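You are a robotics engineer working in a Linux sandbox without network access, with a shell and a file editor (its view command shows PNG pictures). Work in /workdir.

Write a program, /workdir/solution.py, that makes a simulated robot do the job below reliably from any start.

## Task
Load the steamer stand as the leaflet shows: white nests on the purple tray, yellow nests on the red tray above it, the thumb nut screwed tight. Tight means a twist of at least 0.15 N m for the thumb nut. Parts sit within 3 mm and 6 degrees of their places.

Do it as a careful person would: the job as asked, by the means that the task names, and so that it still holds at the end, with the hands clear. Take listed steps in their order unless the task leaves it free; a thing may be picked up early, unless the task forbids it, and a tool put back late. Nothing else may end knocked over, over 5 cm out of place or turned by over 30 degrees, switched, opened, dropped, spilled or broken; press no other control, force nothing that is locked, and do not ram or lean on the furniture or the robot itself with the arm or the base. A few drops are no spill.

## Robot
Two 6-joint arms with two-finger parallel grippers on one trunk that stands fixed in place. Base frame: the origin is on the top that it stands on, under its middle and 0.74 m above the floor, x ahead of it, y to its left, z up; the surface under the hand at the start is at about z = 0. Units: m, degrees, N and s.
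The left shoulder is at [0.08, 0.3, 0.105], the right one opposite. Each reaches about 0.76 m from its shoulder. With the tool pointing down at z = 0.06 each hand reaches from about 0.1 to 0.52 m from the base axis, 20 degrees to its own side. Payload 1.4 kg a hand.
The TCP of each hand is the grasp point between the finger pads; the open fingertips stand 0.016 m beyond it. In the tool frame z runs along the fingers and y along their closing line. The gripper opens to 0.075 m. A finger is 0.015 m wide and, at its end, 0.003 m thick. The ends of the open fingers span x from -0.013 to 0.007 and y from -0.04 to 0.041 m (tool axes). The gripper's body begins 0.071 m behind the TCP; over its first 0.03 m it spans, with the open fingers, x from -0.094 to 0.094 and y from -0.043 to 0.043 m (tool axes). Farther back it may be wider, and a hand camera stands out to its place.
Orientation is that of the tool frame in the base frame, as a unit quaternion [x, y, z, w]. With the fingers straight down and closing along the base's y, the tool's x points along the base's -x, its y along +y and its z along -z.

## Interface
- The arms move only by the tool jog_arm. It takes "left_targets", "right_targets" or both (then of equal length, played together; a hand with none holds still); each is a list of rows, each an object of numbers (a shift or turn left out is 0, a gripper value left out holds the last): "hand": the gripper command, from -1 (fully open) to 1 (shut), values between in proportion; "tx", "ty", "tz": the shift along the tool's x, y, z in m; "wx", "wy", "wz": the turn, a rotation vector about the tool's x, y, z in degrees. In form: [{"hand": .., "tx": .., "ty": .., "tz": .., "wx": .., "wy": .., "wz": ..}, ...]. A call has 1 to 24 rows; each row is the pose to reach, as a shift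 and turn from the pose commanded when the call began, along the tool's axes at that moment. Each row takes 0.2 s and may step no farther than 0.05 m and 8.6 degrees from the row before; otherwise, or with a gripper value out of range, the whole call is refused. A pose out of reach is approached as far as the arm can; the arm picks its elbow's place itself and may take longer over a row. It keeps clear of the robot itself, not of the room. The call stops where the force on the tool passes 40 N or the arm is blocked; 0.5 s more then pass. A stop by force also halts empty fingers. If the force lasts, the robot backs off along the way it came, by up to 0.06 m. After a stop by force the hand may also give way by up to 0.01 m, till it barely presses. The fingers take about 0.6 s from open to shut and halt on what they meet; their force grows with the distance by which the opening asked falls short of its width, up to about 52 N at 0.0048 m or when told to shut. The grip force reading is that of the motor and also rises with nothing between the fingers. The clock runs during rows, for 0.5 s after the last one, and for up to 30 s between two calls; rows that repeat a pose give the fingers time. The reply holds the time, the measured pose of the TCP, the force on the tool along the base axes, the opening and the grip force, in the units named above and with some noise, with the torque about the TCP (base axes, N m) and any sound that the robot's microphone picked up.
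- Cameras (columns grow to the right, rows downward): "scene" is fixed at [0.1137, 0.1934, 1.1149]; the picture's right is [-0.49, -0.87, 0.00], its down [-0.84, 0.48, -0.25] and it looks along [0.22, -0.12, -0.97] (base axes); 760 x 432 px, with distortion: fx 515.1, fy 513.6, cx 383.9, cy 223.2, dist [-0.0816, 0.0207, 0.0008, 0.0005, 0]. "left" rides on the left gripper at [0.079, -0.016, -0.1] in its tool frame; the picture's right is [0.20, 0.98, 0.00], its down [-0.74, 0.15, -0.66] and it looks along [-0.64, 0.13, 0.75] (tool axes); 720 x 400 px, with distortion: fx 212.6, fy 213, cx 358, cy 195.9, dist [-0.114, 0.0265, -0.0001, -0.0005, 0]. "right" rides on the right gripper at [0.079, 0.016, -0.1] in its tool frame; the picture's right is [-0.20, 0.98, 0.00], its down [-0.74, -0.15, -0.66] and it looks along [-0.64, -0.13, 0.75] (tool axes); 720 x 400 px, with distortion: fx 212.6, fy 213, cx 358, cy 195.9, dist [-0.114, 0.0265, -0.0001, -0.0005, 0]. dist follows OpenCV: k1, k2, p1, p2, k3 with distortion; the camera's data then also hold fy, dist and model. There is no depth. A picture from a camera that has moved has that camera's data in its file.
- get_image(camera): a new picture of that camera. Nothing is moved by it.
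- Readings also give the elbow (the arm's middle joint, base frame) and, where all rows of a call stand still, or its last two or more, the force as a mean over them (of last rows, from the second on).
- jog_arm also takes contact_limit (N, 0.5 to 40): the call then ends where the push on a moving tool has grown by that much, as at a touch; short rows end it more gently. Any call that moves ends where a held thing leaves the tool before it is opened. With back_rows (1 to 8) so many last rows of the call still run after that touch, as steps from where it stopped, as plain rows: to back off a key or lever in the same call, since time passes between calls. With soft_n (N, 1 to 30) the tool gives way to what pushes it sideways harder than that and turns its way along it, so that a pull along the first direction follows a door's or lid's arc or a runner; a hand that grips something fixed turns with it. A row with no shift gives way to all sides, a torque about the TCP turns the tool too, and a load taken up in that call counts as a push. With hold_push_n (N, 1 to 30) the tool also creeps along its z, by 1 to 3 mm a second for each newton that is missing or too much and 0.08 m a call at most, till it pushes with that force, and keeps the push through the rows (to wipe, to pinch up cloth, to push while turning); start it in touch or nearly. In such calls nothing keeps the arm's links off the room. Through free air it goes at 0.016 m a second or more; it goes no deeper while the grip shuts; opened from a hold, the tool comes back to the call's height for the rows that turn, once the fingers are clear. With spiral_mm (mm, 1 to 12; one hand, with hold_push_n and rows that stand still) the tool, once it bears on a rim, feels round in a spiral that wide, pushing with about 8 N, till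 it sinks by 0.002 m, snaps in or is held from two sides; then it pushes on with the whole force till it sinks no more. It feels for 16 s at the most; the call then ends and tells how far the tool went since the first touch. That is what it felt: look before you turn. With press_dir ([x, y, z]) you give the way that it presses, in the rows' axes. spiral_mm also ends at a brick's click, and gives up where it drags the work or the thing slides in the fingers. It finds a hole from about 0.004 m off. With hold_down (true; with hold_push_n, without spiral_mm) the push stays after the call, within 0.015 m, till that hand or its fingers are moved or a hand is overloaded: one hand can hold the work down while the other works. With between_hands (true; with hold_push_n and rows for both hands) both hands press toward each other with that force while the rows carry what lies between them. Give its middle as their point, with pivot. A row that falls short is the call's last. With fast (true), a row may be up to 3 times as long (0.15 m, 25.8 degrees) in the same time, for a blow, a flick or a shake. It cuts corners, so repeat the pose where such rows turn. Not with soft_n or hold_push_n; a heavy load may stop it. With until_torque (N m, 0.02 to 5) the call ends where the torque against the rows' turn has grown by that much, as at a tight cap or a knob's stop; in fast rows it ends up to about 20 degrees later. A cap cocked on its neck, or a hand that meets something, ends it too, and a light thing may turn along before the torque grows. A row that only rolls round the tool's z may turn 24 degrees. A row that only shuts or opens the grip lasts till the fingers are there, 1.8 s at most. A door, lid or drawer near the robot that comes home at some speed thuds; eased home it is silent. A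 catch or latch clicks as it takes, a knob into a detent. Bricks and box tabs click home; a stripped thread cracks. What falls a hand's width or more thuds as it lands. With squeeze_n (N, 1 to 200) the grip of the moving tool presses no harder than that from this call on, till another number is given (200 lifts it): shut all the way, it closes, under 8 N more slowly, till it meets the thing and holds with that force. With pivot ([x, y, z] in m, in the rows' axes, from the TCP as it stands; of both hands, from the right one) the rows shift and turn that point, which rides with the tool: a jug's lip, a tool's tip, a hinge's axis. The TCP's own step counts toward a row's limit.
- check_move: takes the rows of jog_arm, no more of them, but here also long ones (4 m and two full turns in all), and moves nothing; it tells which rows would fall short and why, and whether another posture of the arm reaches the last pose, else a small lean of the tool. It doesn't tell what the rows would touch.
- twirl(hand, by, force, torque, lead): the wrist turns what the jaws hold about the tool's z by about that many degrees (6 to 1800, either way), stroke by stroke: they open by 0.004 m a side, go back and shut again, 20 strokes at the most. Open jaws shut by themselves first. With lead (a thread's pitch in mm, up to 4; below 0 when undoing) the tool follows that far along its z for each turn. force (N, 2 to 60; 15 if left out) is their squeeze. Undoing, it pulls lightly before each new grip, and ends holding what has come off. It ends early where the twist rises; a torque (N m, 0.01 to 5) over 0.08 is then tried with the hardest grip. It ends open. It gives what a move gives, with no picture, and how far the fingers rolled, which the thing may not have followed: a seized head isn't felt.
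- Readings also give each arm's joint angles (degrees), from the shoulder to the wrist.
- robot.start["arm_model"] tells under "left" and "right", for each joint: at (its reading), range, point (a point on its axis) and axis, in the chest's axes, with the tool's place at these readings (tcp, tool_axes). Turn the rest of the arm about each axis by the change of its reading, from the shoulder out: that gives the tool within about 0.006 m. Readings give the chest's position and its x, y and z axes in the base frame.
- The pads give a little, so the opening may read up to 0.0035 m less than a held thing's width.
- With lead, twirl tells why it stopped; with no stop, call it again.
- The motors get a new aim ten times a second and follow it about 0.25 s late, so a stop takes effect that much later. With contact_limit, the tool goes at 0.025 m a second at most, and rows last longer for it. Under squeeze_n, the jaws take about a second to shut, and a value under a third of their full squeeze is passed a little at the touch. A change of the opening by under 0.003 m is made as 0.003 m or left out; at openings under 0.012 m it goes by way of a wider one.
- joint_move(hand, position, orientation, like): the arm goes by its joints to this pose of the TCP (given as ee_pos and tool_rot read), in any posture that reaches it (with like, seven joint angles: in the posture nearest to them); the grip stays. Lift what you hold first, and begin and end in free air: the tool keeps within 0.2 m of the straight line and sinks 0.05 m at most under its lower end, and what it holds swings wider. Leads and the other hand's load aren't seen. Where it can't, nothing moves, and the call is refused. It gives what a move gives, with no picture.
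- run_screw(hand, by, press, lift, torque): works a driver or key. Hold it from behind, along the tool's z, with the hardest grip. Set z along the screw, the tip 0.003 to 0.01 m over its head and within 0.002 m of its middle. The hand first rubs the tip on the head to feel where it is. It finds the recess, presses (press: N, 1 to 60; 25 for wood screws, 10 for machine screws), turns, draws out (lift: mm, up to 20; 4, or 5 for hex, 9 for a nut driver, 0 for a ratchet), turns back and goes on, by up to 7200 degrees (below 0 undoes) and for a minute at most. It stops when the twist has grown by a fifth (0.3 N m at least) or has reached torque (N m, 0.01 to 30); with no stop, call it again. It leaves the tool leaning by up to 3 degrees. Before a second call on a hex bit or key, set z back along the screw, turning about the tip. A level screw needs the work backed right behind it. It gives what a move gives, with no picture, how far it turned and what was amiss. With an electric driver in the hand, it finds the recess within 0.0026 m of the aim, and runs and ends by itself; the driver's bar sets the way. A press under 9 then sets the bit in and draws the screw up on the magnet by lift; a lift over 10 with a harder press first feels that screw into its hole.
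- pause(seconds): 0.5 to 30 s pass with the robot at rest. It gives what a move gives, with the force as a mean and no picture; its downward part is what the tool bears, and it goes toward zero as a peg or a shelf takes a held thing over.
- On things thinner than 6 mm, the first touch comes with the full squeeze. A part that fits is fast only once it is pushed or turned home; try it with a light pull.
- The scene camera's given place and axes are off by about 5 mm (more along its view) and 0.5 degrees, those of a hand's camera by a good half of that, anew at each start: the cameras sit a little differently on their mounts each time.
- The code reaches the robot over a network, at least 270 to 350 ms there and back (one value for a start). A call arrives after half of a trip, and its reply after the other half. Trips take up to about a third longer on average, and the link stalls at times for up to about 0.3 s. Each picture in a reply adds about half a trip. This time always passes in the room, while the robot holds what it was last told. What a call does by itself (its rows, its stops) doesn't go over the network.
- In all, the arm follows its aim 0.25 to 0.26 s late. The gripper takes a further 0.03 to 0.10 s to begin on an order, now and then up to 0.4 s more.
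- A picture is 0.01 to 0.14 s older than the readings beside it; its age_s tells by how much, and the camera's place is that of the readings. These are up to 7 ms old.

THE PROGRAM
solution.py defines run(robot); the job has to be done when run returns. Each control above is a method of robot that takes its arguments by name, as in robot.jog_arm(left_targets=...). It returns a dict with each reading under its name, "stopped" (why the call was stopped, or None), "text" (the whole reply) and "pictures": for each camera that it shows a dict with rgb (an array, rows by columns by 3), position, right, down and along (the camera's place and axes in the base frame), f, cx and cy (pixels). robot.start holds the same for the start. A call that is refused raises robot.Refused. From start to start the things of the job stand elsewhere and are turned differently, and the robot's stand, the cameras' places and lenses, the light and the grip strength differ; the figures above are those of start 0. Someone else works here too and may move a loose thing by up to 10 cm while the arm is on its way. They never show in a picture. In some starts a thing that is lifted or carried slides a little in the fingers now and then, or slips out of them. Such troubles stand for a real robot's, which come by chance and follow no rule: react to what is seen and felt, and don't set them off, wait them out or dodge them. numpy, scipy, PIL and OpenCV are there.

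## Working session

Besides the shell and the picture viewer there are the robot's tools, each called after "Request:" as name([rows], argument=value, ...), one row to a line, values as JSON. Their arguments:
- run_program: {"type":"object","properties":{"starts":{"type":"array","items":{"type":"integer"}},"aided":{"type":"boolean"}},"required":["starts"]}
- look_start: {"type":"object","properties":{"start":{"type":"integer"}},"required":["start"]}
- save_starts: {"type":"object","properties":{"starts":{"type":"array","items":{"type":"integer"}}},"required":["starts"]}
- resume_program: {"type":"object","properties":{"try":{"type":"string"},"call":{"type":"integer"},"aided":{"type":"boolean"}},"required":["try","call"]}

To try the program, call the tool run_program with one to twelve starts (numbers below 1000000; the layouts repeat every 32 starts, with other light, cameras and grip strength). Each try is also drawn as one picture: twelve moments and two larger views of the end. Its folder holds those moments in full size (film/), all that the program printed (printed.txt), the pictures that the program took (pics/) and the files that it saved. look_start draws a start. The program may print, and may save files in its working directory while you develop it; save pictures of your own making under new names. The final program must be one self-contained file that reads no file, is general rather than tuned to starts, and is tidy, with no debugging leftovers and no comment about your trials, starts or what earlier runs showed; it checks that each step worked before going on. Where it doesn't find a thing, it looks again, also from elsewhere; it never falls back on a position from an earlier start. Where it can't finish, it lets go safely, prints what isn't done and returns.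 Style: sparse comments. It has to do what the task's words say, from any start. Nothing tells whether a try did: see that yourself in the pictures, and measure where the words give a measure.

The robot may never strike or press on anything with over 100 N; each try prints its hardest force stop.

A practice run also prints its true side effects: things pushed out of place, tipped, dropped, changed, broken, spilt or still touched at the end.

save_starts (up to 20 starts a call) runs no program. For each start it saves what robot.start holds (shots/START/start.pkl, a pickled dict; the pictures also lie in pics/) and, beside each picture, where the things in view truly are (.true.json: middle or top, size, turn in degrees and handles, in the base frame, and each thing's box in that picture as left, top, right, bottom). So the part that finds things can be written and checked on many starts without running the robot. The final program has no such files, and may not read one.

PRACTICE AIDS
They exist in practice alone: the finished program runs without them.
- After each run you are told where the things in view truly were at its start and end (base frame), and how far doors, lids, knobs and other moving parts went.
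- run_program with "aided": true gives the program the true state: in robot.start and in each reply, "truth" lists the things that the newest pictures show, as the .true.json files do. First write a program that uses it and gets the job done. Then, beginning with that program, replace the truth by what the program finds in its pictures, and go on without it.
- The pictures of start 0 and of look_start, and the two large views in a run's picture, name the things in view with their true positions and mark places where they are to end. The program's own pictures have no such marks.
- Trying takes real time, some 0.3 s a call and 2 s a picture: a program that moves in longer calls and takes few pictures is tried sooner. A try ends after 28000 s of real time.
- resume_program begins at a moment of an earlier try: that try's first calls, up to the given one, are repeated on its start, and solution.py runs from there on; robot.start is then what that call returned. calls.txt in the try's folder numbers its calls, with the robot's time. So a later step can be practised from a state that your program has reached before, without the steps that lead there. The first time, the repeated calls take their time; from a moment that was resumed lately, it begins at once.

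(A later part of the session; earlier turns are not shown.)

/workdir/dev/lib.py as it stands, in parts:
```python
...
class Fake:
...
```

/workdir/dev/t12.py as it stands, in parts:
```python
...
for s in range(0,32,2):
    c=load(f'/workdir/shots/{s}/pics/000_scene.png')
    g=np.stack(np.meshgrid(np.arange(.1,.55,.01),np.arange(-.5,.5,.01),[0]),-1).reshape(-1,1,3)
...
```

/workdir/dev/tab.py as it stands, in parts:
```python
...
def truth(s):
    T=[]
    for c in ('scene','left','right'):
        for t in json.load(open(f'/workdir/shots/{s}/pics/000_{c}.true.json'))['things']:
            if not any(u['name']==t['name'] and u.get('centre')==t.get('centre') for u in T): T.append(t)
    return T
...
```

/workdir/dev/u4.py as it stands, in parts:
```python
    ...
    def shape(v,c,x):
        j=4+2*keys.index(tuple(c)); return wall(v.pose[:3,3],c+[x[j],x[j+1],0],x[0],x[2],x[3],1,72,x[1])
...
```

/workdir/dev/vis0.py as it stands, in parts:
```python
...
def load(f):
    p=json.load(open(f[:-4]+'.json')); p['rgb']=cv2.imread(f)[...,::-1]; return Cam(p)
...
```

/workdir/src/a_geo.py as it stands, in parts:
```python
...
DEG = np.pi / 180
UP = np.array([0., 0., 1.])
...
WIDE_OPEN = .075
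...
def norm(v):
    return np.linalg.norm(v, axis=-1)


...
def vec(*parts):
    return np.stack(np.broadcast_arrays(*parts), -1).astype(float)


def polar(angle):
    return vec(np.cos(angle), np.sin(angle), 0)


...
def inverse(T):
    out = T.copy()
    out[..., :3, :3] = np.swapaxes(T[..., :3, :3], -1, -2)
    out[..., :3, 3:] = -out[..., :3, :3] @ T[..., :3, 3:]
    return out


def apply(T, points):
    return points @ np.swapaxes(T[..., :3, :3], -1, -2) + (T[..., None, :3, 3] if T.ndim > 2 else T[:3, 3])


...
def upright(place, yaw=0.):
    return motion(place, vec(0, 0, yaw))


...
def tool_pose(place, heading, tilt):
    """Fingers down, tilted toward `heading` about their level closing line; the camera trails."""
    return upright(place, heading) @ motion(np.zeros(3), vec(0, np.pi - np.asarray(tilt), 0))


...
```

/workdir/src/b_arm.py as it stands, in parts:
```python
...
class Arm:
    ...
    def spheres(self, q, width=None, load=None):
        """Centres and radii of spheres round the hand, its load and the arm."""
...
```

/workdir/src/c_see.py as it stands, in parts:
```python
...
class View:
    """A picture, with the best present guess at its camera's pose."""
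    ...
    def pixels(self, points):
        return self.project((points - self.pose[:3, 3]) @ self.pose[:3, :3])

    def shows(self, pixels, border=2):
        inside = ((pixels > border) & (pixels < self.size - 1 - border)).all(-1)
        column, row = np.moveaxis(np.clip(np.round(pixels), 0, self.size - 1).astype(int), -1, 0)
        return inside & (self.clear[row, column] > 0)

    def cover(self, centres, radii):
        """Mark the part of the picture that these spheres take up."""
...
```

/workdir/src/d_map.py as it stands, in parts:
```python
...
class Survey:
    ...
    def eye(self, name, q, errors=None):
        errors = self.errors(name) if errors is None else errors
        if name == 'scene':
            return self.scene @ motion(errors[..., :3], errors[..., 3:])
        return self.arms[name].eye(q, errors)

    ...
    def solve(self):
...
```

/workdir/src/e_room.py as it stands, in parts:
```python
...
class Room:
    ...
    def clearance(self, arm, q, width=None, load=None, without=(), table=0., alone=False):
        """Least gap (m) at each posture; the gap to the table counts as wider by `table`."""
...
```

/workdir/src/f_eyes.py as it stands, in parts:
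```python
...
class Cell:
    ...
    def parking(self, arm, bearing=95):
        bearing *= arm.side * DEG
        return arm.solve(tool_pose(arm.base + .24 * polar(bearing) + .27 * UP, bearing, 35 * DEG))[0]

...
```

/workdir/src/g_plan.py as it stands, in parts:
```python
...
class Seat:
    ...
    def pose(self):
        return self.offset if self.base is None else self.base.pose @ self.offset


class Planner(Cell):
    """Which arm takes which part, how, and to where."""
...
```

```bash
cd /workdir && cat src/i_nut.py src/j_job.py dev/debug.py
```

```text
# ---------------------------------------------------------------- the thumb nut

NUT_OPENING = GRIPS['nut'][3]


class Screwer(Handler):
    """The arms cannot point straight down at the stud, so a tilted hand swings round it, stroke by stroke."""

    def seat_nut(self, arm, seat):
        nut, tray = arm.load, seat.base
        turn = self.best_turn(arm, seat)

        def goal(height, aside=np.zeros(3)):
            return motion(aside) @ raised(seat.pose @ turn @ inverse(nut.held), height - seat.height)

        tray.mark = None
        self.check_hold(arm, self.approach(arm, tray, inverse(tray.pose) @ goal(STUD_Z + .018)))
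        for aside in SEARCH:
            arm.hover(goal(STUD_Z - .001, aside), .008)
            self.check_hold(arm, self.confirm(arm, tray, .005))
            if self.start_on_stud(arm, goal(STUD_Z - .001, aside)):
                break
        else:
            raise Trouble('the thumb nut does not go over the stud')
        arm.glide(goal(THREAD_Z - .002), .02, free=False)
        arm.rest()
        self.let_go(arm, .002)
        seat.offset, nut.seat = raised(seat.offset, THREAD_Z - seat.height), seat
        self.stack.append(nut)
        self.nut_gap(self.confirm(arm, tray, .005))
        arm.glide(raised(arm.tool(), .02), width=NUT_OPENING)

    def nut_gap(self, view):
        """How far the nut stands above the red tray's hub."""
        nut = self.all_of('nut')[0]
        fit = view.fit('nut', nut.pose, np.array([.0007, .0007, .003, DEG, DEG, .001]), (4, 3, 2, 2))
        if fit.good(.5, 20):
            nut.seat.offset[2, 3] = max(TRAY_H, (inverse(nut.seat.base.pose) @ view.pose @ fit.pose)[2, 3])
            self.update()
        note('gap', fit.found, fit.sought, '%.2f' % (((inverse(nut.seat.base.pose) @ view.pose @ fit.pose)[2, 3] - TRAY_H) * 1000), against_truth(self, nut), against_truth(self, self.top()))  #D
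        return nut.seat.offset[2, 3] - TRAY_H

    def nut_grasp(self, heading, tilt):
        return upright(self.all_of('nut')[0].place) @ grip_pose('nut', heading, tilt)

    def best_swing(self):
        """The arm, tilt and first heading that give the longest clockwise stroke, and its angle."""
        nut, options = self.all_of('nut')[0], []
        for arm in self.arms.values():
            headings = bearing_of(nut.place - arm.base) + np.arange(80, -81, -5) * DEG
            tilts = TILTS[TILTS > 17 * DEG]
            costs = self.rate(arm, self.nut_grasp(headings, tilts[:, None]), .004, NUT_OPENING + .006, [nut, self.top()])
            for tilt, row in zip(tilts, costs):
                fine = row < 1.6 + 5 * (1 - np.cos(tilt))
                for first, last in np.flatnonzero(np.diff(np.r_[0, fine, 0])).reshape(-1, 2):
                    if last - first > 6:
                        options.append((arm, tilt, headings[first], headings[first] - headings[last - 1]))
        if not options:
            raise Trouble('no hand can turn the thumb nut')
        return max(options, key=lambda option: option[3] - option[1])

    def swing(self, arm, start, angle, speed, **options):
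        """Turn the tool from the pose `start` round the stud."""
        axis = self.top().place
        turns = upright(axis, np.linspace(0, angle, 3 + int(abs(angle) / (2 * DEG)))) @ motion(-axis)
        path, reached = arm.solve(turns @ start, margin=DEG)
        if not reached.all():
            raise OutOfReach(f'the {arm.name} arm cannot swing round the stud')
        arm.follow(path, speed, **options)

    def stroke(self, arm, tilt, heading, angle, speed, torque):
        """Take the nut from `heading` and turn it. Gives whether the twist rose to `torque`, and the gap before."""
        nut, here = self.all_of('nut')[0], heading_of(arm.tool())
        self.swing(arm, self.nut_grasp(here, tilt), wrap(heading - here), .22)
        gap = self.nut_gap(self.confirm(arm, self.top(), .006))
        arm.settle(self.nut_grasp(heading, tilt), PAD, (.0015, .002, 2 * DEG), tries=2)
        arm.grip(0, 30)
        if arm.width < 2 * NUT_R - .006:
            self.lose(nut)
            raise Trouble('the thumb nut is not on the stud')
        resisted = False
        try:
            self.swing(arm, raised(arm.tool(), .002 * np.sign(angle)), angle, speed, free=False, until_torque=torque)
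        except Resisted:
            resisted = True
        note('stroke', 'width %.1f' % (arm.width * 1000), 'turned %.0f' % (wrap(heading_of(arm.tool()) - heading) / DEG), resisted, arm.reply[arm.name + '_moment'], arm.reply[arm.name + '_ft_force'], against_truth(self, nut))  #D
        arm.grip(NUT_OPENING)
        if arm.adrift:
            arm.find_aim()
        return resisted, gap

    def tighten(self):
        """Run the nut down in quick strokes, then twist it slowly to twice the torque that counts as tight."""
        tray = self.top()
        arm, tilt, heading, angle = self.best_swing()
        note('swing', arm.name, np.array([tilt, heading, angle]) / DEG)  #D
        middle = heading - angle / 2
        self.approach(arm, tray, inverse(tray.pose) @ raised(self.nut_grasp(middle, tilt), .025), NUT_OPENING)
        arm.glide(self.nut_grasp(middle, tilt))
        for _ in range(int(3600 * DEG / angle)):
            snug, gap = self.stroke(arm, tilt, heading, -angle, .2, .2)
            if snug and gap > .0025:
                print('the thumb nut binds before it is down; turning it back')
                self.stroke(arm, tilt, heading - angle, angle, .2, .4)
            elif snug and self.stroke(arm, tilt, middle + 12 * DEG, -24 * DEG, .042, .3)[0]:
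                self.tight = True
                return arm.glide(raised(arm.tool(), .025))
        raise Trouble('the thumb nut does not come tight')


# ---------------------------------------------------------------- the job

ORDER = ('purple', 'white', 'red', 'yellow', 'nut')


class Job(Screwer):
    """The steps in the leaflet's order, each tried again when it goes wrong."""

    def __init__(self, robot):
        super().__init__(robot)
        self.ready = self.tight = self.checked = False

    def left_to_do(self):
        return [kind for kind in ORDER if sum(part.kind == kind for part in self.stack) < WANTED[kind]]

    def still_holds(self, arm):
        part = arm.load
        if part is not None and arm.width < GRIPS[part.kind][1] - .005:
            print(f'the {NAMES[part.kind]} has slipped out of the hand')
            self.lose(part)
            arm.load = None
        return arm.load is not None

    def back_off(self, arm):
        """After a trouble, draw the hand up from whatever it is near."""
        if arm.adrift:
            arm.call('pause', seconds=1.)
            arm.aim = arm.q.copy()
        self.update()
        holds, here = self.still_holds(arm), arm.tool()
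        rise = .04 * (here[2, 3] < .19 and self.room.clearance(arm, arm.q[None])[0] < .02)
        if holds and arm.load.is_tray and norm((here[:3, 3] - self.top().place)[:2]) < .03:
            rise = STUD_Z + .012 - arm.load.place[2]
        if not holds and arm.width < WIDE_OPEN - .02:
            arm.grip(arm.width + .012)
        if arm.own_gap(arm.q, arm.hand()) < .02:
            out = polar(heading_of(here))
            out *= np.sign(out @ (here[:3, 3] - arm.base))
            arm.send(arm.line(motion(.025 * out + .02 * UP) @ here, 6)[1:] + arm.aim - arm.q)
        if arm.adrift:
            arm.find_aim()
        if rise > .003:
            try:
                arm.glide(raised(arm.tool(), rise), .04, free=False)
            except OutOfReach:
                arm.glide_shoulder(arm.lowered(arm.q, np.zeros(3), here[2, 3] + rise)[1])

    def recover(self):
        """Get both hands empty and clear, and see how things stand."""
        for arm in self.arms.values():
            self.back_off(arm)
        for arm in self.arms.values():
            self.put_aside(arm)
        self.take_stock()

    def put_aside(self, arm):
        part = arm.load
        if part is None:
            return
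        self.find_hold(arm, self.look(arm.name))
        for seat in self.table_seats(part, part.home):
            grips = upright(np.zeros(3), TURNS) @ inverse(part.held)
            if np.isfinite(self.place_costs(arm, part.kind, seat, grips).min()):
                return self.set_down(arm, seat)
        raise Trouble(f'there is no place to put the {NAMES[part.kind]} down')

    def get_ready(self):
        """Find the parts and calibrate both arms on the trays, which must stay put meanwhile."""
        self.survey.clear()
        self.parts.clear()
        self.search(['stand', 'purple', 'red'])
        view = self.take_stock()
        trays = self.all_of('purple') + self.all_of('red')
        marks = {tray: tray.mark for tray in trays if self.measure(view, tray) is not None}
        for arm in self.arms.values():
            self.calibrate(arm)
            self.park(arm)
        view = self.look('scene')
        for tray, mark in marks.items():
            off = self.measure(view, tray)
            if off is None or off > .005 or tray.mark is not mark:
                raise Moved(f'the {NAMES[tray.kind]} has moved')
        self.take_stock()
        self.ready = True

    def choose(self, kind):
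        self.search(['stand', kind])
        for _ in range(4):
            arm, part, grip, seat = kind in ('purple', 'red') and self.make_room() or self.plan(kind)
            if seat.base and part.is_tray:
                self.study_stand(arm)
                if self.left_to_do()[0] != kind:
                    raise Trouble('a nest is out of its ring')
                arm, part, grip, seat = self.plan(kind)
            try:
                part.home = part.place * [1, 1, 0]
                self.pick(arm, part, grip)
                return arm, seat
            except (Moved, OutOfReach):
                if arm.load is not None:
                    raise
                self.back_off(arm)
        raise Trouble(f'the {NAMES[kind]} keeps moving')

    def carry(self):
        """Bring the next part to its seat, or to where the other hand can take it."""
        arm, seat = self.choose(self.left_to_do()[0])
        if seat.base is None:
            self.set_down(arm, seat)
        elif arm.load.is_tray:
            self.seat_tray(arm, seat)
        else:
            put = self.seat_nut if arm.load.kind == 'nut' else self.seat_nest
            try:
                put(arm, seat)
            except Moved:
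                self.back_off(arm)
                if arm.load is not None:
                    put(arm, seat)

    def check(self):
        """Look over the finished stand once more, and take the hands away."""
        self.study_stand(min(self.arms.values(), key=lambda arm: norm(arm.tool()[:3, 3] - self.top().place)))
        for arm in self.arms.values():
            self.park(arm)
        self.checked = not self.left_to_do()

    def work(self):
        troubles = 0
        for _ in range(70):
            try:
                if troubles:
                    self.recover()
                elif not self.ready:
                    self.rise()
                if not self.ready:
                    self.get_ready()
                elif self.left_to_do():
                    self.carry()
                elif not self.tight:
                    self.tighten()
                else:
                    self.check()
                troubles = 0
                self.mishaps.clear()
                checkpoint(self, '%02d' % (len(self.stack) + self.tight))  #D
            except (Trouble, np.linalg.LinAlgError) as trouble:
                print(trouble)
                note('TROUBLE', trouble, traceback.format_exc().splitlines()[-7:-2:2])  #D
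                troubles += 1
                self.mishaps += [(arm, arm.q) for arm in self.arms.values()] * (not isinstance(trouble, Moved))
            if self.checked or troubles == 8:
                return

    def give_up(self):
        """Put down what is held and take the hands away, as far as that can be done."""
        for arm in self.arms.values():
            for step in (self.back_off, self.put_aside, self.park):
                try:
                    step(arm)
                except Trouble as trouble:
                    print(trouble)
        undone = [f'the {NAMES[kind]} is not in place' for kind in self.left_to_do()]
        undone += ['the thumb nut is not tight'] * (not self.tight)
        print('Not done: ' + ('; '.join(undone) or 'the last look at the stand'))


def run(robot):
    job = Job(robot)
    try:
        job.work()
    finally:
        if job.checked:
            print('The stand is loaded and the thumb nut is tight.')
        else:
            job.give_up()


# ---- development only
import pickle, time, os, sys, traceback
np.set_printoptions(suppress=True, linewidth=200, precision=2)
DEV = {'truth': {}, 'log': [], 'notes': [], 'moves': [], 't': 0.}
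TRUE_NAMES = {'white': 'white n', 'yellow': 'yellow n', 'nut': 'thumb', 'stand': 'steamer stand', 'purple': 'purple l', 'red': 'red l'}


def note(*words):
    DEV['notes'].append('%6.1f #%d ' % (DEV['t'], len(DEV['log'])) + ' '.join(str(w) for w in words))


def true_of(kind, place):
    L = [t for t in DEV['truth'].get('now', []) if t['name'].startswith(TRUE_NAMES[kind])]
    return min(L, key=lambda t: norm(np.array(t['centre'])[:2] - place[:2])) if L else None


def against_truth(cell, part):
    t = true_of(part.kind, part.place)
    if t is None:
        return ''
    h = SHAPES[part.kind][-1][1] / 2
    return 'TRUE %s err %s yaw %.0f/%.0f tilt %s' % (t['centre'], (apply(part.pose, h * UP) - t['centre']) * 1000, t['yaw'], yaw_of(part.pose) / DEG, t.get('tilt'))


class Spy:
    def __init__(self, robot):
        self.inner, self.start, self.Refused = robot, robot.start, robot.Refused

    def __getattr__(self, name):
        if name.startswith('__') or name == 'inner':

        def call(**k):
            r = getattr(self.inner, name)(**k)
            DEV['t'] = r.get('t', DEV['t'])
            if r.get('truth'):
                DEV['truth']['now'] = r['truth']
            slim = dict(r)
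            if r.get('pictures'):
                slim['pictures'] = {c: {**p, 'rgb': cv2.imencode('.png', p['rgb'])[1]} for c, p in r['pictures'].items()}
            DEV['log'].append((name, k, slim))
            extra = {a: b for a, b in r.items() if not a.startswith(('left_', 'right_', 'chest', 'left joints', 'right joints')) and a not in ('text', 'truth', 'pictures', 't', 'taken') and b}
            if extra:
                note('  !', name, extra)
            return r
        return call


def checkpoint(cell, name):
    robots = cell.robot
    cell.robot = None
    for arm in cell.arms.values():
        arm.robot = None
    pickle.dump(dump_state(cell), open('state_%s.pkl' % name, 'wb'))
    cell.robot = robots
    for arm in cell.arms.values():
        arm.robot = robots
    note('CHECKPOINT', name, 'after call', len(DEV['log']))


class Keeper(pickle.Pickler):
    def reducer_override(self, obj):
        if isinstance(obj, type) and globals().get(obj.__name__) is obj and obj.__name__ in KEPT:
            return (eval, ('__import__("builtins").KEPT_CLASSES["%s"]' % obj.__name__,))
        return NotImplemented


KEPT = ('Screwer', 'Planner', 'Handler', 'Seat', 'Arm', 'Cell', 'Job', 'Part', 'Mark', 'Survey', 'Room', 'View', 'Fit')


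def dump_state(cell):
    import io
    f = io.BytesIO()
    Keeper(f).dump(cell)
    return f.getvalue()


def restore(path, robot):
    import builtins
    builtins.KEPT_CLASSES = {k: globals().get(k) for k in KEPT}
    cell = pickle.loads(pickle.load(open(path, 'rb')))
    cell.robot = robot
    for arm in cell.arms.values():
        arm.robot = robot
    return cell


def spied(body):
    def run(robot):
        spy = Spy(robot)
        try:
            body(spy)
        except BaseException:
            note(traceback.format_exc())
            print(traceback.format_exc()[-200:])
        open('notes.txt', 'w').write('\n'.join(DEV['notes']) + '\n')
        pickle.dump(DEV['moves'], open('moves.pkl', 'wb'))
        pickle.dump((robot.start, DEV['log']), open('log.pkl', 'wb'))
    return run
```

```bash
cd /workdir && cat dev/z6.py dev/lib.py dev/tab.py dev/y1.py dev/v2.py dev/sub.py dev/pics.py dev/n.sh; ls shots | wc -l; ls shots/110 shots/110/pics; ls runs
```

```text
# scene scan benchmark on saved starts
exec(open('/workdir/dev/lib.py').read())
sys.path.insert(0,'/workdir/dev')
from tab import truth
import os
def startview(s):
    st=pickle.load(open(f'/workdir/shots/{s}/start.pkl','rb')); c=Planner(Fake(st))
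    v=View('scene',st['pictures']['scene'],np.zeros(6),c.survey.scene)
    for arm in c.arms.values():
        arm.q=arm.solve(motion(st[arm.name+'_ee_pos'],Rotation.from_quat(st[arm.name+'_tool_rot']).as_rotvec()))[0]
        ce,r=arm.spheres(arm.q); v.cover(ce,r+.025); v.cover(arm.base + vec(0, np.linspace(-.08, .08, 5), 0), [.05] * 5)
    v.rgb*=v.wood_gains().astype(np.float32)
    return c,v,truth(s)
def judge(tag,v,T,S):
    for kind,n in TRUE_NAMES.items():
        tr=[np.array([*t['centre'][:2],0]) for t in T if t['name'].startswith(n) and (t['centre'][2]<.03 or kind=='stand')]
        finds=spot(v,kind,TABLE_MIDDLE,.75)
        for p in tr:
            ring=p+RADII[kind]*1.1*polar(np.arange(24)*np.pi/12)*np.tile([1,.5],12)[:,None]+.01*UP
            if v.shows(v.pixels(ring)).mean()<.75: continue
            sc=[a for a,q in finds if norm(q[:3,3]-p)<.035]
            S.setdefault(kind,[]).append((max(sc+[0]),tag,p[:2].round(2).tolist()))
        for a,q in finds:
            p=q[:3,3]; others=[(np.array([*t['centre'][:2],0]),RADII[k]) for t in T for k,m in TRUE_NAMES.items() if t['name'].startswith(m) and k in('stand','purple','red')]
            if all(norm(p-x)>.035 for x in tr) and p[0]>.03 and .06<min(norm(p-[.08,.3,0]),norm(p-[.08,-.3,0]))<.7 and all(norm(p-x)>r+RADII[kind]-.012 for x,r in others):
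                S.setdefault('false '+kind,[]).append((-a,tag,p[:2].round(2).tolist()))
if __name__=='__main__':
    S={}
    for s in sorted(map(int,os.listdir('shots'))):
        c,v,T=startview(s); judge(s,v,T,S)
    for k,L in sorted(S.items()): print(k,len(L),' '.join('%.2f@%s%s'%x for x in sorted(L)[:8]))
import glob,pickle,json,sys,time
for f in sorted(glob.glob('/workdir/src/[a-y]_*.py')): exec(compile(open(f).read(),f,'exec'))
exec(open('/workdir/dev/debug.py').read())
class Fake:
    def __init__(s,start): s.start=start
def overlay(view,curves,box=None,k=3,pad=12,flip=None):
    im=cv2.resize(view.rgb[...,::-1].clip(0,255).astype(np.uint8),None,fx=k,fy=k,interpolation=cv2.INTER_CUBIC)
    U=[view.pixels(P) for P in curves]
    for uv in U:
        for u in uv: cv2.circle(im,tuple(np.round((u+.5)*k-.5).astype(int).tolist()),1,(0,255,0),-1)
    if box is None: U=np.vstack(U); box=np.r_[U.min(0)-pad,U.max(0)+pad]
    b=(np.clip(box,0,2000)*k).astype(int); im=im[b[1]:b[3],b[0]:b[2]]
    return cv2.rotate(im,cv2.ROTATE_180) if view.name!='scene' and im.size else im
def sheet(ims,out='/workdir/dev/m1.png',cols=4,size=(400,300)):
    M=np.zeros((-(-len(ims)//cols)*size[1],cols*size[0],3),np.uint8)
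    for n,im in enumerate(ims):
        if not im.size: continue
        s=min(size[0]/im.shape[1],size[1]/im.shape[0]); im=cv2.resize(im,(max(1,int(im.shape[1]*s)),max(1,int(im.shape[0]*s))),interpolation=cv2.INTER_AREA if s<1 else cv2.INTER_CUBIC)
        M[n//cols*size[1]:,n%cols*size[0]:][:im.shape[0],:im.shape[1]]=im
    cv2.imwrite(out,M)
def edgepts(view,edges,T): return apply(T,edges(apply(inverse(T),view.pose[:3,3]))[0])
def loadviews(f='/workdir/dev/views.pkl'):
    for s,d,t,w in pickle.load(open(f,'rb')):
        v=View.__new__(View); v.__dict__=d; yield s,v,t,w
import json,pickle,numpy as np
def truth(s):
    T=[]
    for c in ('scene','left','right'):
        for t in json.load(open(f'/workdir/shots/{s}/pics/000_{c}.true.json'))['things']:
            if not any(u['name']==t['name'] and u.get('centre')==t.get('centre') for u in T): T.append(t)
    return T
if __name__=='__main__':
  names={}
  for s in range(32):
    T=truth(s); d=pickle.load(open(f'shots/{s}/start.pkl','rb'))
    def g(n): return [(t['centre'][0],t['centre'][1],t['yaw']) for t in T if t['name'].startswith(n)]
    f=lambda L,y=False:' '.join('(%.2f,%.2f%s)'%(a,b,',%d'%c if y else '') for a,b,c in L)
    print(s,'st',f(g('steamer stand'),1),'P',f(g('purple l'),1),'R',f(g('red l'),1),'nut',f(g('thumb')),'leaf',f(g('steamer leaf'),1))
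    print('    W',f(g('white n')),'Y',f(g('yellow n')), 'ee',np.round(d['left_ee_pos'],2),np.round(d['right_ee_pos'],2), 'cam',np.round(d['pictures']['scene']['position'],2),d['pictures']['scene']['f'],d['pictures']['scene']['rgb'].shape[:2], d['pictures']['left']['f'])
    for t in T: names.setdefault(t['name'],set()).add((tuple(t.get('size',())),tuple(t.get('foot_top_z',()))))
  for k,v in names.items(): print(k,v)
import sys; sys.path.insert(0,'/workdir/dev')
from replay import *
ims=[]
for a in sys.argv[1:]:
    run,n=a.split(':')
    ns0={}
    import builtins
    ns={'__name__':'sol'}
    exec(compile(open(f'/workdir/runs/{run}/solution.py').read(),'sol','exec'),ns)
    ns['checkpoint']=lambda *a:None
    job=ns['Job'](ns['Spy'](Replay(run,int(n))))
    old=ns['Room'].chart
    def chart(self,view):
        old(self,view); ims.append(chartpic(ns,job,view)); print(run,[(p[:2,3].round(2),round(h,2)) for p,h in self.leaflets]); raise Done()
    ns['Room'].chart=chart
    try: job.work()
    except Done: pass
while len(ims)%2: ims.append(0*ims[0])
cv2.imwrite('/workdir/dev/m1.png',np.vstack([np.hstack(ims[i:i+2]) for i in range(0,len(ims),2)]))
exec(open('/workdir/dev/lib.py').read())
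sys.path.insert(0,'/workdir/dev')
from tab import truth
for s in map(int,sys.argv[1:]):
    st=pickle.load(open(f'/workdir/shots/{s}/start.pkl','rb'))
    c=Planner(Fake(st)); T=truth(s)
    for k,n in TRUE_NAMES.items():
        for t in T:
            if t['name'].startswith(n) and not any(norm(p.place[:2]-t['centre'][:2])<.005 for p in c.parts): c.parts.append(Part(k,upright([*t['centre'][:2],0],t['yaw']*DEG)))
    v=View('scene',st['pictures']['scene'],np.zeros(6),c.survey.scene)
    for arm in c.arms.values():
        arm.q=arm.solve(motion(st[arm.name+'_ee_pos'],Rotation.from_quat(st[arm.name+'_tool_rot']).as_rotvec()))[0]
        ce,r=arm.spheres(arm.q); v.cover(ce,r+.025); v.cover(arm.base + vec(0, np.linspace(-.08, .08, 5), 0), [.05] * 5)
    v.rgb*=v.wood_gains().astype(np.float32); c.room.chart(v)
    out=[]; t0=time.time(); n=0
    try:
      for kind in ('purple','white','red','yellow','nut'):
        while c.loose(kind):
            arm,part,grip,seat=kind in ('purple', 'red') and c.make_room() or c.plan(kind); n+=1
            tilt=np.arcsin(-grip[2,0])/DEG
            out.append('%s:%s%d(%s)%s'%(part.kind[0],arm.name[0].upper(),round(tilt),DEV['notes'][-1].split('cost ')[1].split()[0],'' if seat.base else '>T'))
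            part.pose=seat.pose
            if seat.base: part.seat=seat; c.stack.append(part)
            if n>25: raise Trouble('loop')
    except Trouble as e: out.append(str(e))
    out+=['['+n.split('hemmed in')[1]+']' for n in DEV['notes'] if 'hemmed' in n]; DEV['notes'].clear()
    print(s,' '.join(out),'%.1fs'%(time.time()-t0),flush=True)
def sub(f,a,b):
    f='/workdir/src/'+f if '/' not in f else f
    s=open(f).read(); assert s.count(a)==1,(f,s.count(a),a); open(f,'w').write(s.replace(a,b))
def between(f,a,b,new):
    f='/workdir/src/'+f if '/' not in f else f
    s=open(f).read(); i=s.index(a); j=s.index(b,i) if b else len(s); open(f,'w').write(s[:i]+new+s[j:])
import pickle,sys,cv2,numpy as np
# usage: pics.py run:call run:call ...   (call = #n of notes)
ims=[];L={}
for a in sys.argv[1:]:
    r,n=a.split(':')
    if r not in L: L[r]=pickle.load(open(f'/workdir/runs/{r}/log.pkl','rb'))[1]
    for n in n.split(','):
        name,k,rep=L[r][int(n)-1]
        cam=k['camera']; im=cv2.imdecode(rep['pictures'][cam]['rgb'],1)[...,::-1]
        if cam!='scene': im=cv2.rotate(im,cv2.ROTATE_180)[:,110:610]
        im=cv2.resize(im,(500,400)) if cam!='scene' else cv2.copyMakeBorder(cv2.resize(im,(500,284),interpolation=cv2.INTER_AREA),0,116,0,0,0)
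        im=im.copy(); cv2.putText(im,f'{r} #{n}',(5,20),0,.6,(0,255,0),2); ims.append(im)
while len(ims)%3: ims.append(0*ims[0])
cv2.imwrite('/workdir/dev/m1.png',np.vstack([np.hstack(ims[i:i+3]) for i in range(0,len(ims),3)]))
#!/bin/bash
# n.sh run pattern : notes without the chatty lines
grep -vE "^ *[0-9.]+ #[0-9]+ +(match|settle|travel|hold|held)" runs/$1/notes.txt | cut -c1-${2:-220}
92
shots/110:
pics
start.pkl

shots/110/pics:
000_left.json
000_left.png
000_left.true.json
000_right.json
000_right.png
000_right.true.json
000_scene.json
000_scene.png
000_scene.true.json
002_start1
004_start20
005_start20
006_start3
007_start3
008_start15
008_start27
008_start3
008_start30
009_start25
010_start14
010_start3
011_start14
011_start20
011_start27
011_start3
012_start14
012_start27
012_start3
012_start8
013_start15
013_start27
013_start3
013_start8
014_start27
015_start27
016_start27
017_start27
018_start27
019_start27
020_start0
020_start1
020_start10
020_start15
020_start2
020_start21
020_start4
020_start5
020_start6
020_start7
020_start8
020_start9
021_start10
```

```bash
cd /workdir && python - <<'E'
import cv2,numpy as np,pickle,os
S=[104,108,110,112,120,135,147,149,150,153,21,117]
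ims=[]
for s in S:
    im=cv2.imread(f'shots/{s}/pics/000_scene.png'); d=pickle.load(open(f'shots/{s}/start.pkl','rb'))['pictures']['scene']
    print(s,im.shape,np.round(d['position'],2),np.round(d['along'],2),d['f'])
    im=cv2.resize(im,(560,int(560*im.shape[0]/im.shape[1])),interpolation=cv2.INTER_AREA); M=np.zeros((420,560,3),np.uint8); M[:im.shape[0]]=im[:420]
    cv2.putText(M,str(s),(5,20),0,.7,(0,255,0),2); ims.append(M[:340])
cv2.imwrite('dev/m1.png',np.vstack([np.hstack(ims[i:i+3]) for i in range(0,12,3)]))
E
```

```text
104 (432, 760, 3) [-0.33  1.04  1.29] [ 0.35 -0.67 -0.65] 553.0
108 (432, 760, 3) [-0.47 -0.64  0.83] [ 0.61  0.57 -0.55] 553.0
110 (432, 760, 3) [-0.3  -0.9   0.61] [ 0.61  0.59 -0.53] 553.0
112 (432, 760, 3) [-0.37  0.9   0.5 ] [ 0.6  -0.75 -0.28] 553.0
120 (432, 760, 3) [-0.19  0.76  0.4 ] [ 0.54 -0.79 -0.31] 549.0
135 (432, 760, 3) [-0.34 -1.17  1.09] [ 0.42  0.71 -0.56] 553.0
147 (432, 760, 3) [-0.72  1.86  0.63] [ 0.5  -0.84 -0.22] 553.0
149 (432, 760, 3) [-0.32  0.67  1.02] [ 0.4  -0.6  -0.69] 553.0
150 (432, 760, 3) [-1.24 -1.75  1.53] [ 0.56  0.67 -0.49] 553.0
153 (432, 760, 3) [0.1  1.1  0.35] [ 0.17 -0.95 -0.26] 553.0
21 (432, 760, 3) [-0.25  0.62  1.11] [ 0.39 -0.54 -0.75] 553.0
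117 (432, 760, 3) [-0.41  0.8   1.44] [ 0.35 -0.54 -0.76] 553.0
```

View /workdir/dev/m1.png

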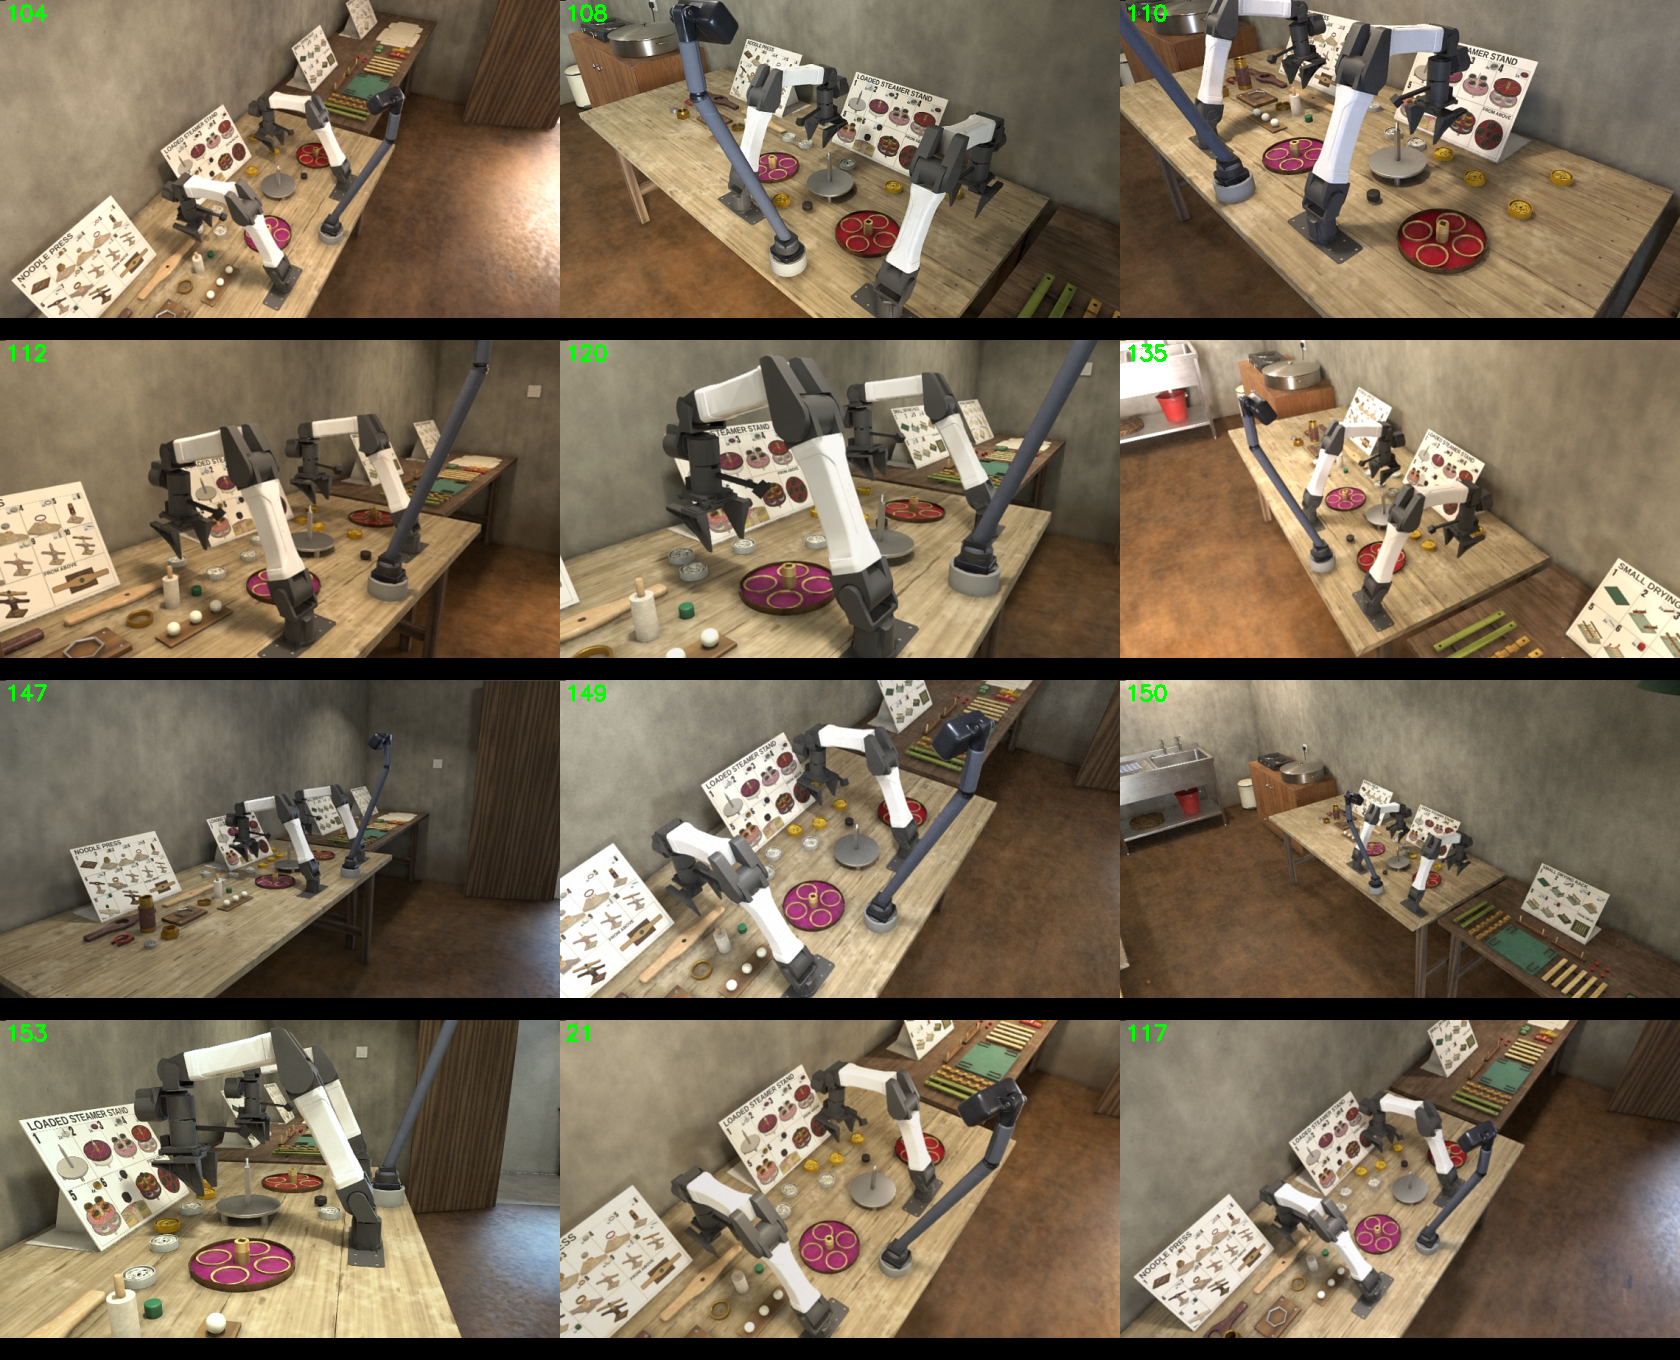

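```bash
cd /workdir && cat > dev/a1.py <<'E'
import sys,os; sys.path.insert(0,'dev')
from tab import *
np.set_printoptions(suppress=True,precision=2,linewidth=200)
P={}
for s in sorted(map(int,os.listdir('shots'))):
    T=truth(s); st=[t for t in T if t['name'].startswith('steamer stand')]
    for t in T:
        n=t['name'].rstrip('0123456789 ')
        if 'centre' in t: P.setdefault(n,[]).append([*t['centre'],t.get('yaw',0),np.hypot(*(np.array(t['centre'][:2])-st[0]['centre'][:2])) if st else 0, min(np.hypot(t['centre'][0]-.08,t['centre'][1]-y) for y in(.3,-.3)),*t.get('size',[0,0,0])])
for n,L in P.items():
    L=np.array(L); print('%-28s'%n[:28],len(L),L.min(0)[:6],L.max(0)[:6],L[0,6:])
E
python dev/a1.py; cat dev/replay.py
```

```text
steamer stand                92 [   0.18   -0.25    0.07 -120.      0.      0.17] [  0.36   0.21   0.07 138.     0.     0.36] [0.16 0.16 0.15]
purple lined steaming tray   92 [   0.16   -0.02    0.03 -166.      0.2     0.16] [  0.42   0.47   0.03 178.     0.34   0.35] [0.2  0.2  0.05]
white noodle nest            368 [   0.14   -0.23    0.01 -178.      0.13    0.12] [  0.66   0.58   0.01 177.     0.54   0.61] [0.06 0.06 0.02]
red lined steaming tray      92 [   0.13   -0.57    0.03 -177.      0.24    0.16] [  0.33  -0.04   0.03 177.     0.41   0.31] [0.2  0.2  0.05]
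yellow noodle nest           366 [   0.12   -0.67    0.01 -179.      0.14    0.09] [  0.67   0.29   0.01 178.     0.54   0.62] [0.06 0.06 0.02]
thumb nut                    91 [   0.1    -0.34    0.01 -175.      0.12    0.08] [  0.52   0.31   0.01 177.     0.26   0.51] [0.03 0.03 0.02]
plunger cap                  92 [ 0.33  0.21  0.01 45.    0.39  0.25] [ 0.7   0.66  0.01 90.    0.48  0.62] [0.03 0.03 0.02]
steamer leaflet              35 [   0.6    -0.12    0.13 -135.      0.3     0.55] [  0.68   0.25   0.13 -89.     0.38   0.64] [0.42 0.19 0.27]
stiff dough ball             93 [ 0.21  0.29  0.02 45.    0.43  0.14] [ 0.69  0.65  0.02 90.    0.55  0.65] [0.03 0.03 0.03]
plunger peg                  86 [ 0.33  0.28  0.05 90.    0.47  0.25] [ 0.38  0.69  0.05 90.    0.55  0.49] [0.04 0.04 0.1 ]
pale plunger bar             32 [  0.43   0.34   0.01 -91.     0.54   0.37] [  0.48   0.59   0.01 -91.     0.63   0.46] [0.31 0.05 0.02]
knurled collar               27 [ 0.33  0.38  0.01 90.    0.56  0.28] [ 0.38  0.42  0.01 90.    0.63  0.3 ] [0.06 0.06 0.01]
# replay(run, upto) -> (namespace, job): runs the run's own solution.py on its logged replies
import pickle, cv2, numpy as np, sys
class Done(BaseException): pass
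class Replay:
    class Refused(Exception): pass
    def __init__(s, run, upto):
        s.start, s.log = pickle.load(open(f'/workdir/runs/{run}/log.pkl', 'rb')); s.n, s.upto = 0, min(upto, len(s.log))
    def __getattr__(s, name):
        if name.startswith('__'): raise AttributeError(name)
        def call(**k):
            if s.n >= s.upto: raise Done()
            n, kk, r = s.log[s.n]
            if n != name:
                if name == 'joint_move': raise s.Refused('replayed')
                print('diverged at', s.n, name, n); raise Done()
            s.n += 1
            r = dict(r)
            if r.get('pictures'): r['pictures'] = {c: {**p, 'rgb': cv2.imdecode(p['rgb'], 1)} for c, p in r['pictures'].items()}
            return r
        return call
def replay(run, upto, current=False):
    ns = {'__name__': 'sol'}
    exec(compile(open('/workdir/solution.py' if current else f'/workdir/runs/{run}/solution.py').read(), 'sol', 'exec'), ns)
    ns['checkpoint'] = lambda *a: None
    job = ns['Job'](ns['Spy'](Replay(run, upto)))
    try: job.work()
    except Done: pass
    return ns, job
def chartpic(ns, job, view):
    MX, MY = ns['MAP_X'], ns['MAP_Y']
    rgb, valid = view.plan(MX, MY, 0); im = rgb.clip(0, 255).astype(np.uint8)[..., ::-1].copy(); im[~valid] //= 3
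    cells = ns['vec'](MX[:, None], MY, 0)
    im = cv2.resize(im, None, fx=2, fy=2)
    for m, c in ((job.room.clutter < 0, (255, 0, 0)), (job.room.leaflet_gap(cells) < 0, (0, 0, 255))):
        cs, _ = cv2.findContours(cv2.resize(m.astype(np.uint8), None, fx=2, fy=2), cv2.RETR_LIST, cv2.CHAIN_APPROX_NONE); cv2.drawContours(im, cs, -1, c, 1)
    for p in job.parts:
        cv2.circle(im, (int((p.place[1] - MY[0]) * 400), int((p.place[0] - MX[0]) * 400)), int(p.radius * 400), (0, 255, 0), 1)
    return cv2.rotate(im, cv2.ROTATE_180)
```

```bash
cd /workdir && cat > dev/a2.py <<'E'
exec(open('/workdir/dev/lib.py').read())
st=pickle.load(open('/workdir/shots/0/start.pkl','rb')); c=Planner(Fake(st)); c.room.clutter[:]=1
X,Y=np.arange(.08,.7,.02),np.arange(-.7,.71,.02)
cells=vec(X[:,None],Y,0)
R=np.minimum(norm(cells-[.08,.3,0]),norm(cells-[.08,-.3,0])); want=(R>.075)&(R<.64)&(norm(cells)>.09)
def quality(arm,q):
    v=View(arm.name,st['pictures'][arm.name],q,arm.eye(q))
    for a in c.arms.values():
        ce,r=a.spheres(q if a is arm else c.parking(a),WIDE_OPEN); v.cover(ce,r+(.004 if a is arm else .012))
    px=v.pixels(cells); ok=v.shows(px,8)&(apply(inverse(v.pose),cells)[...,2]>.02)
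    d=v.pose[:3,3]-cells
    return ok*d[...,2]/norm(d)**3*(d[...,2]/norm(d))   # solid angle * steepness
def posture(arm,bearing,reach,z,tilt,roll):
    b=arm.side*bearing*DEG
    return arm.solve(tool_pose(arm.base+reach*polar(b)+z*UP,b,tilt*DEG)@upright(np.zeros(3),arm.side*roll*DEG))
if __name__=='__main__':
  L=c.arms['left']
  for reach,z,tilt in itertools.product((.16,.2,.24,.3),(.22,.25,.28,.32),(15,20,25,30,35,45)):
    q,ok=posture(L,0,reach,z,tilt,0)
    if ok and (tilt==15 or not posture(L,0,reach,z,tilt-5-5*(tilt==45),0)[1]): print(reach,z,tilt,(q/DEG).round(),L.eye(q)[:3,3]-L.base, L.eye(posture(L,0,reach,z,tilt,90)[0])[:3,3]-L.base)
E
python dev/a2.py
```

```text
0.16 0.22 25 [  0. -32. 105.  82.  90.   0.] [ 0.05 -0.02  0.28] [0.1  0.08 0.3 ]
0.16 0.25 30 [  0. -33.  99.  84.  90.   0.] [ 0.04 -0.02  0.3 ] [0.1  0.08 0.33]
0.16 0.28 45 [  0. -42. 100.  77.  90.   0.] [ 0.03 -0.02  0.3 ] [0.08 0.08 0.34]
0.16 0.32 45 [  0. -35.  86.  84.  90.   0.] [ 0.03 -0.02  0.34] [0.09 0.07 0.38]
0.2 0.22 20 [  0. -20.  98.  81.  90.   0.] [ 0.09 -0.02  0.29] [0.15 0.08 0.31]
0.2 0.25 25 [  0. -21.  92.  84.  90.   0.] [ 0.09 -0.02  0.31] [0.14 0.08 0.33]
0.2 0.28 35 [  0. -26.  91.  81.  90.   0.] [ 0.08 -0.02  0.32] [0.13 0.08 0.35]
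0.2 0.32 45 [  0. -29.  86.  79.  90.   0.] [ 0.07 -0.02  0.34] [0.12 0.08 0.38]
0.24 0.22 15 [ 0. -7. 88. 84. 90.  0.] [ 0.14 -0.02  0.3 ] [0.2  0.08 0.31]
0.24 0.25 25 [  0. -13.  88.  81.  90.   0.] [ 0.13 -0.02  0.31] [0.18 0.08 0.33]
0.24 0.28 30 [  0. -14.  82.  83.  90.   0.] [ 0.12 -0.02  0.33] [0.18 0.08 0.36]
0.24 0.32 45 [  0. -23.  83.  74.  90.   0.] [ 0.11 -0.02  0.34] [0.16 0.08 0.38]
0.3 0.22 15 [ 0.  6. 76. 84. 90.  0.] [ 0.2  -0.02  0.3 ] [0.26 0.08 0.31]
0.3 0.25 25 [ 0. -1. 77. 79. 90.  0.] [ 0.19 -0.02  0.31] [0.24 0.08 0.33]
0.3 0.28 30 [ 0. -2. 72. 80. 90.  0.] [ 0.18 -0.02  0.33] [0.24 0.08 0.36]
0.3 0.32 35 [ 0. -1. 62. 85. 90.  0.] [ 0.18 -0.02  0.36] [0.23 0.08 0.39]
```

```bash
cd /workdir && cat > dev/a3.py <<'E'
__name__='x'; exec(open('/workdir/dev/a2.py').read())
C=[]
for (reach,z,tilt),bearing,roll in itertools.product(((.24,.27,30),(.3,.27,30),(.3,.32,38)),range(-60,100,15),range(-105,106,35)):
    qs=[posture(a,bearing,reach,z,tilt,roll) for a in c.arms.values()]
    if all(ok for q,ok in qs):
        gap=c.room.clearance(c.arms['left'],qs[0][0][None],WIDE_OPEN,alone=True)[0]
        if gap>.05: C.append(((bearing,reach,z,tilt,roll),[quality(a,q) for a,(q,ok) in zip(c.arms.values(),qs)]))
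print(len(C))
def value(S):
    Q=np.sort(np.array([m for s in S for m in s[1]]),0)[::-1]
    return -(1/(Q[0]+.3)+.5/(Q[1]+.3)+.25/(Q[min(2,len(Q)-1)]+.3))[want].mean(),Q
for n in (3,4,5):
  S=[]
  for i in range(n): S.append(max(C,key=lambda k:value(S+[k])[0]))
  for it in range(2):
    for i in range(n): S[i]=max(C,key=lambda k:value(S[:i]+[k]+S[i+1:])[0])
  v,Q=value(S); print(n,round(v,3),[s[0] for s in S],np.percentile(Q[0][want],[0,2,20,50]),np.percentile(Q[1][want],[0,2,20,50]))
pickle.dump(C,open('dev/cov.pkl','wb'))
E
time python dev/a3.py
```

```text
225
3 -1.22 [(-60, 0.24, 0.27, 30, -70), (-15, 0.3, 0.27, 30, -70), (45, 0.24, 0.27, 30, 105)] [0.61 0.76 1.47 3.26] [0.   0.   0.6  1.34]
4 -0.898 [(-60, 0.24, 0.27, 30, -70), (-15, 0.3, 0.27, 30, -70), (30, 0.3, 0.27, 30, 105), (75, 0.24, 0.27, 30, 105)] [0.62 1.07 2.   4.12] [0.   0.4  0.93 1.6 ]
5 -0.686 [(-30, 0.3, 0.32, 38, 105), (0, 0.3, 0.27, 30, -70), (45, 0.3, 0.27, 30, 105), (30, 0.24, 0.27, 30, -105), (-30, 0.3, 0.32, 38, -105)] [0.   1.26 2.16 4.25] [0.   0.81 1.46 3.  ]
real	0m13.274s
user	0m13.173s
sys	0m0.083s
```

```bash
cd /workdir && cat > dev/a4.py <<'E'
__name__='x'; exec(open('/workdir/dev/a2.py').read())
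def ev(S,reach=.28,z=.27,tilt=30):
    Q=[]; g=1
    for b,r in S:
        for a in c.arms.values():
            q,ok=posture(a,b,reach,z,tilt,r); assert ok; Q.append(quality(a,q)); g=min(g,c.room.clearance(a,q[None],WIDE_OPEN,alone=True)[0])
    Q=np.sort(Q,0)[::-1]
    print(S,reach,z,tilt,'gap %.3f'%g,round((1/(Q[0]+.3)+.5/(Q[1]+.3)+.25/(Q[2]+.3))[want].mean(),3),*[np.percentile(Q[i][want],[0,2,20,50]) for i in (0,1,2)])
    return Q
ims=[]
for S in ([(75,100),(30,100),(-25,100),(-55,-80),(-10,-80),(35,-80)],[(70,100),(20,100),(-30,100),(-50,-90),(-10,-90),(30,-90)],[(70,100),(25,100),(-55,-80),(-15,-80),(25,-80)],[(70,105),(25,105),(-55,-70),(-10,-70)]):
  for k in ((.28,.27,30),(.3,.31,36)):
    Q=ev(S,*k); ims.append(np.hstack([cv2.applyColorMap((Q[i]*want*30).clip(0,255).astype(np.uint8),cv2.COLORMAP_TURBO)[::-1,::-1] for i in (0,1,2)]))
cv2.imwrite('dev/m1.png',cv2.resize(np.vstack(ims),None,fx=4,fy=4,interpolation=0))
E
time python dev/a4.py
```

```text
[(75, 100), (30, 100), (-25, 100), (-55, -80), (-10, -80), (35, -80)] 0.28 0.27 30 gap 0.064 0.653 [0.91 1.22 2.19 4.48] [0.29 0.77 1.38 3.01] [0.   0.   0.63 1.27]
[(75, 100), (30, 100), (-25, 100), (-55, -80), (-10, -80), (35, -80)] 0.3 0.31 36 gap 0.065 0.661 [1.16 1.41 2.27 4.19] [0.   0.73 1.45 3.03] [0.   0.   0.61 1.34]
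[(70, 100), (20, 100), (-30, 100), (-50, -90), (-10, -90), (30, -90)] 0.28 0.27 30 gap 0.065 0.681 [0.45 1.34 2.26 4.64] [0.   0.49 1.34 2.89] [0.   0.   0.64 1.35]
[(70, 100), (20, 100), (-30, 100), (-50, -90), (-10, -90), (30, -90)] 0.3 0.31 36 gap 0.065 0.686 [0.   1.48 2.36 4.37] [0.   0.22 1.42 3.06] [0.   0.   0.67 1.44]
[(70, 100), (25, 100), (-55, -80), (-15, -80), (25, -80)] 0.28 0.27 30 gap 0.064 0.758 [0.63 1.15 2.02 4.36] [0.   0.68 1.29 2.33] [0.   0.   0.52 0.93]
[(70, 100), (25, 100), (-55, -80), (-15, -80), (25, -80)] 0.3 0.31 36 gap 0.065 0.774 [0.66 1.25 2.11 4.18] [0.   0.6  1.31 2.38] [0.   0.   0.49 0.96]
[(70, 105), (25, 105), (-55, -70), (-10, -70)] 0.28 0.27 30 gap 0.065 0.933 [0.   0.97 1.86 4.07] [0.   0.32 0.93 1.81] [0.   0.   0.09 0.79]
[(70, 105), (25, 105), (-55, -70), (-10, -70)] 0.3 0.31 36 gap 0.065 0.972 [0.71 1.02 1.83 3.83] [0.   0.32 0.98 1.75] [0.   0.   0.   0.73]
real	0m2.867s
user	0m2.912s
sys	0m0.077s
```

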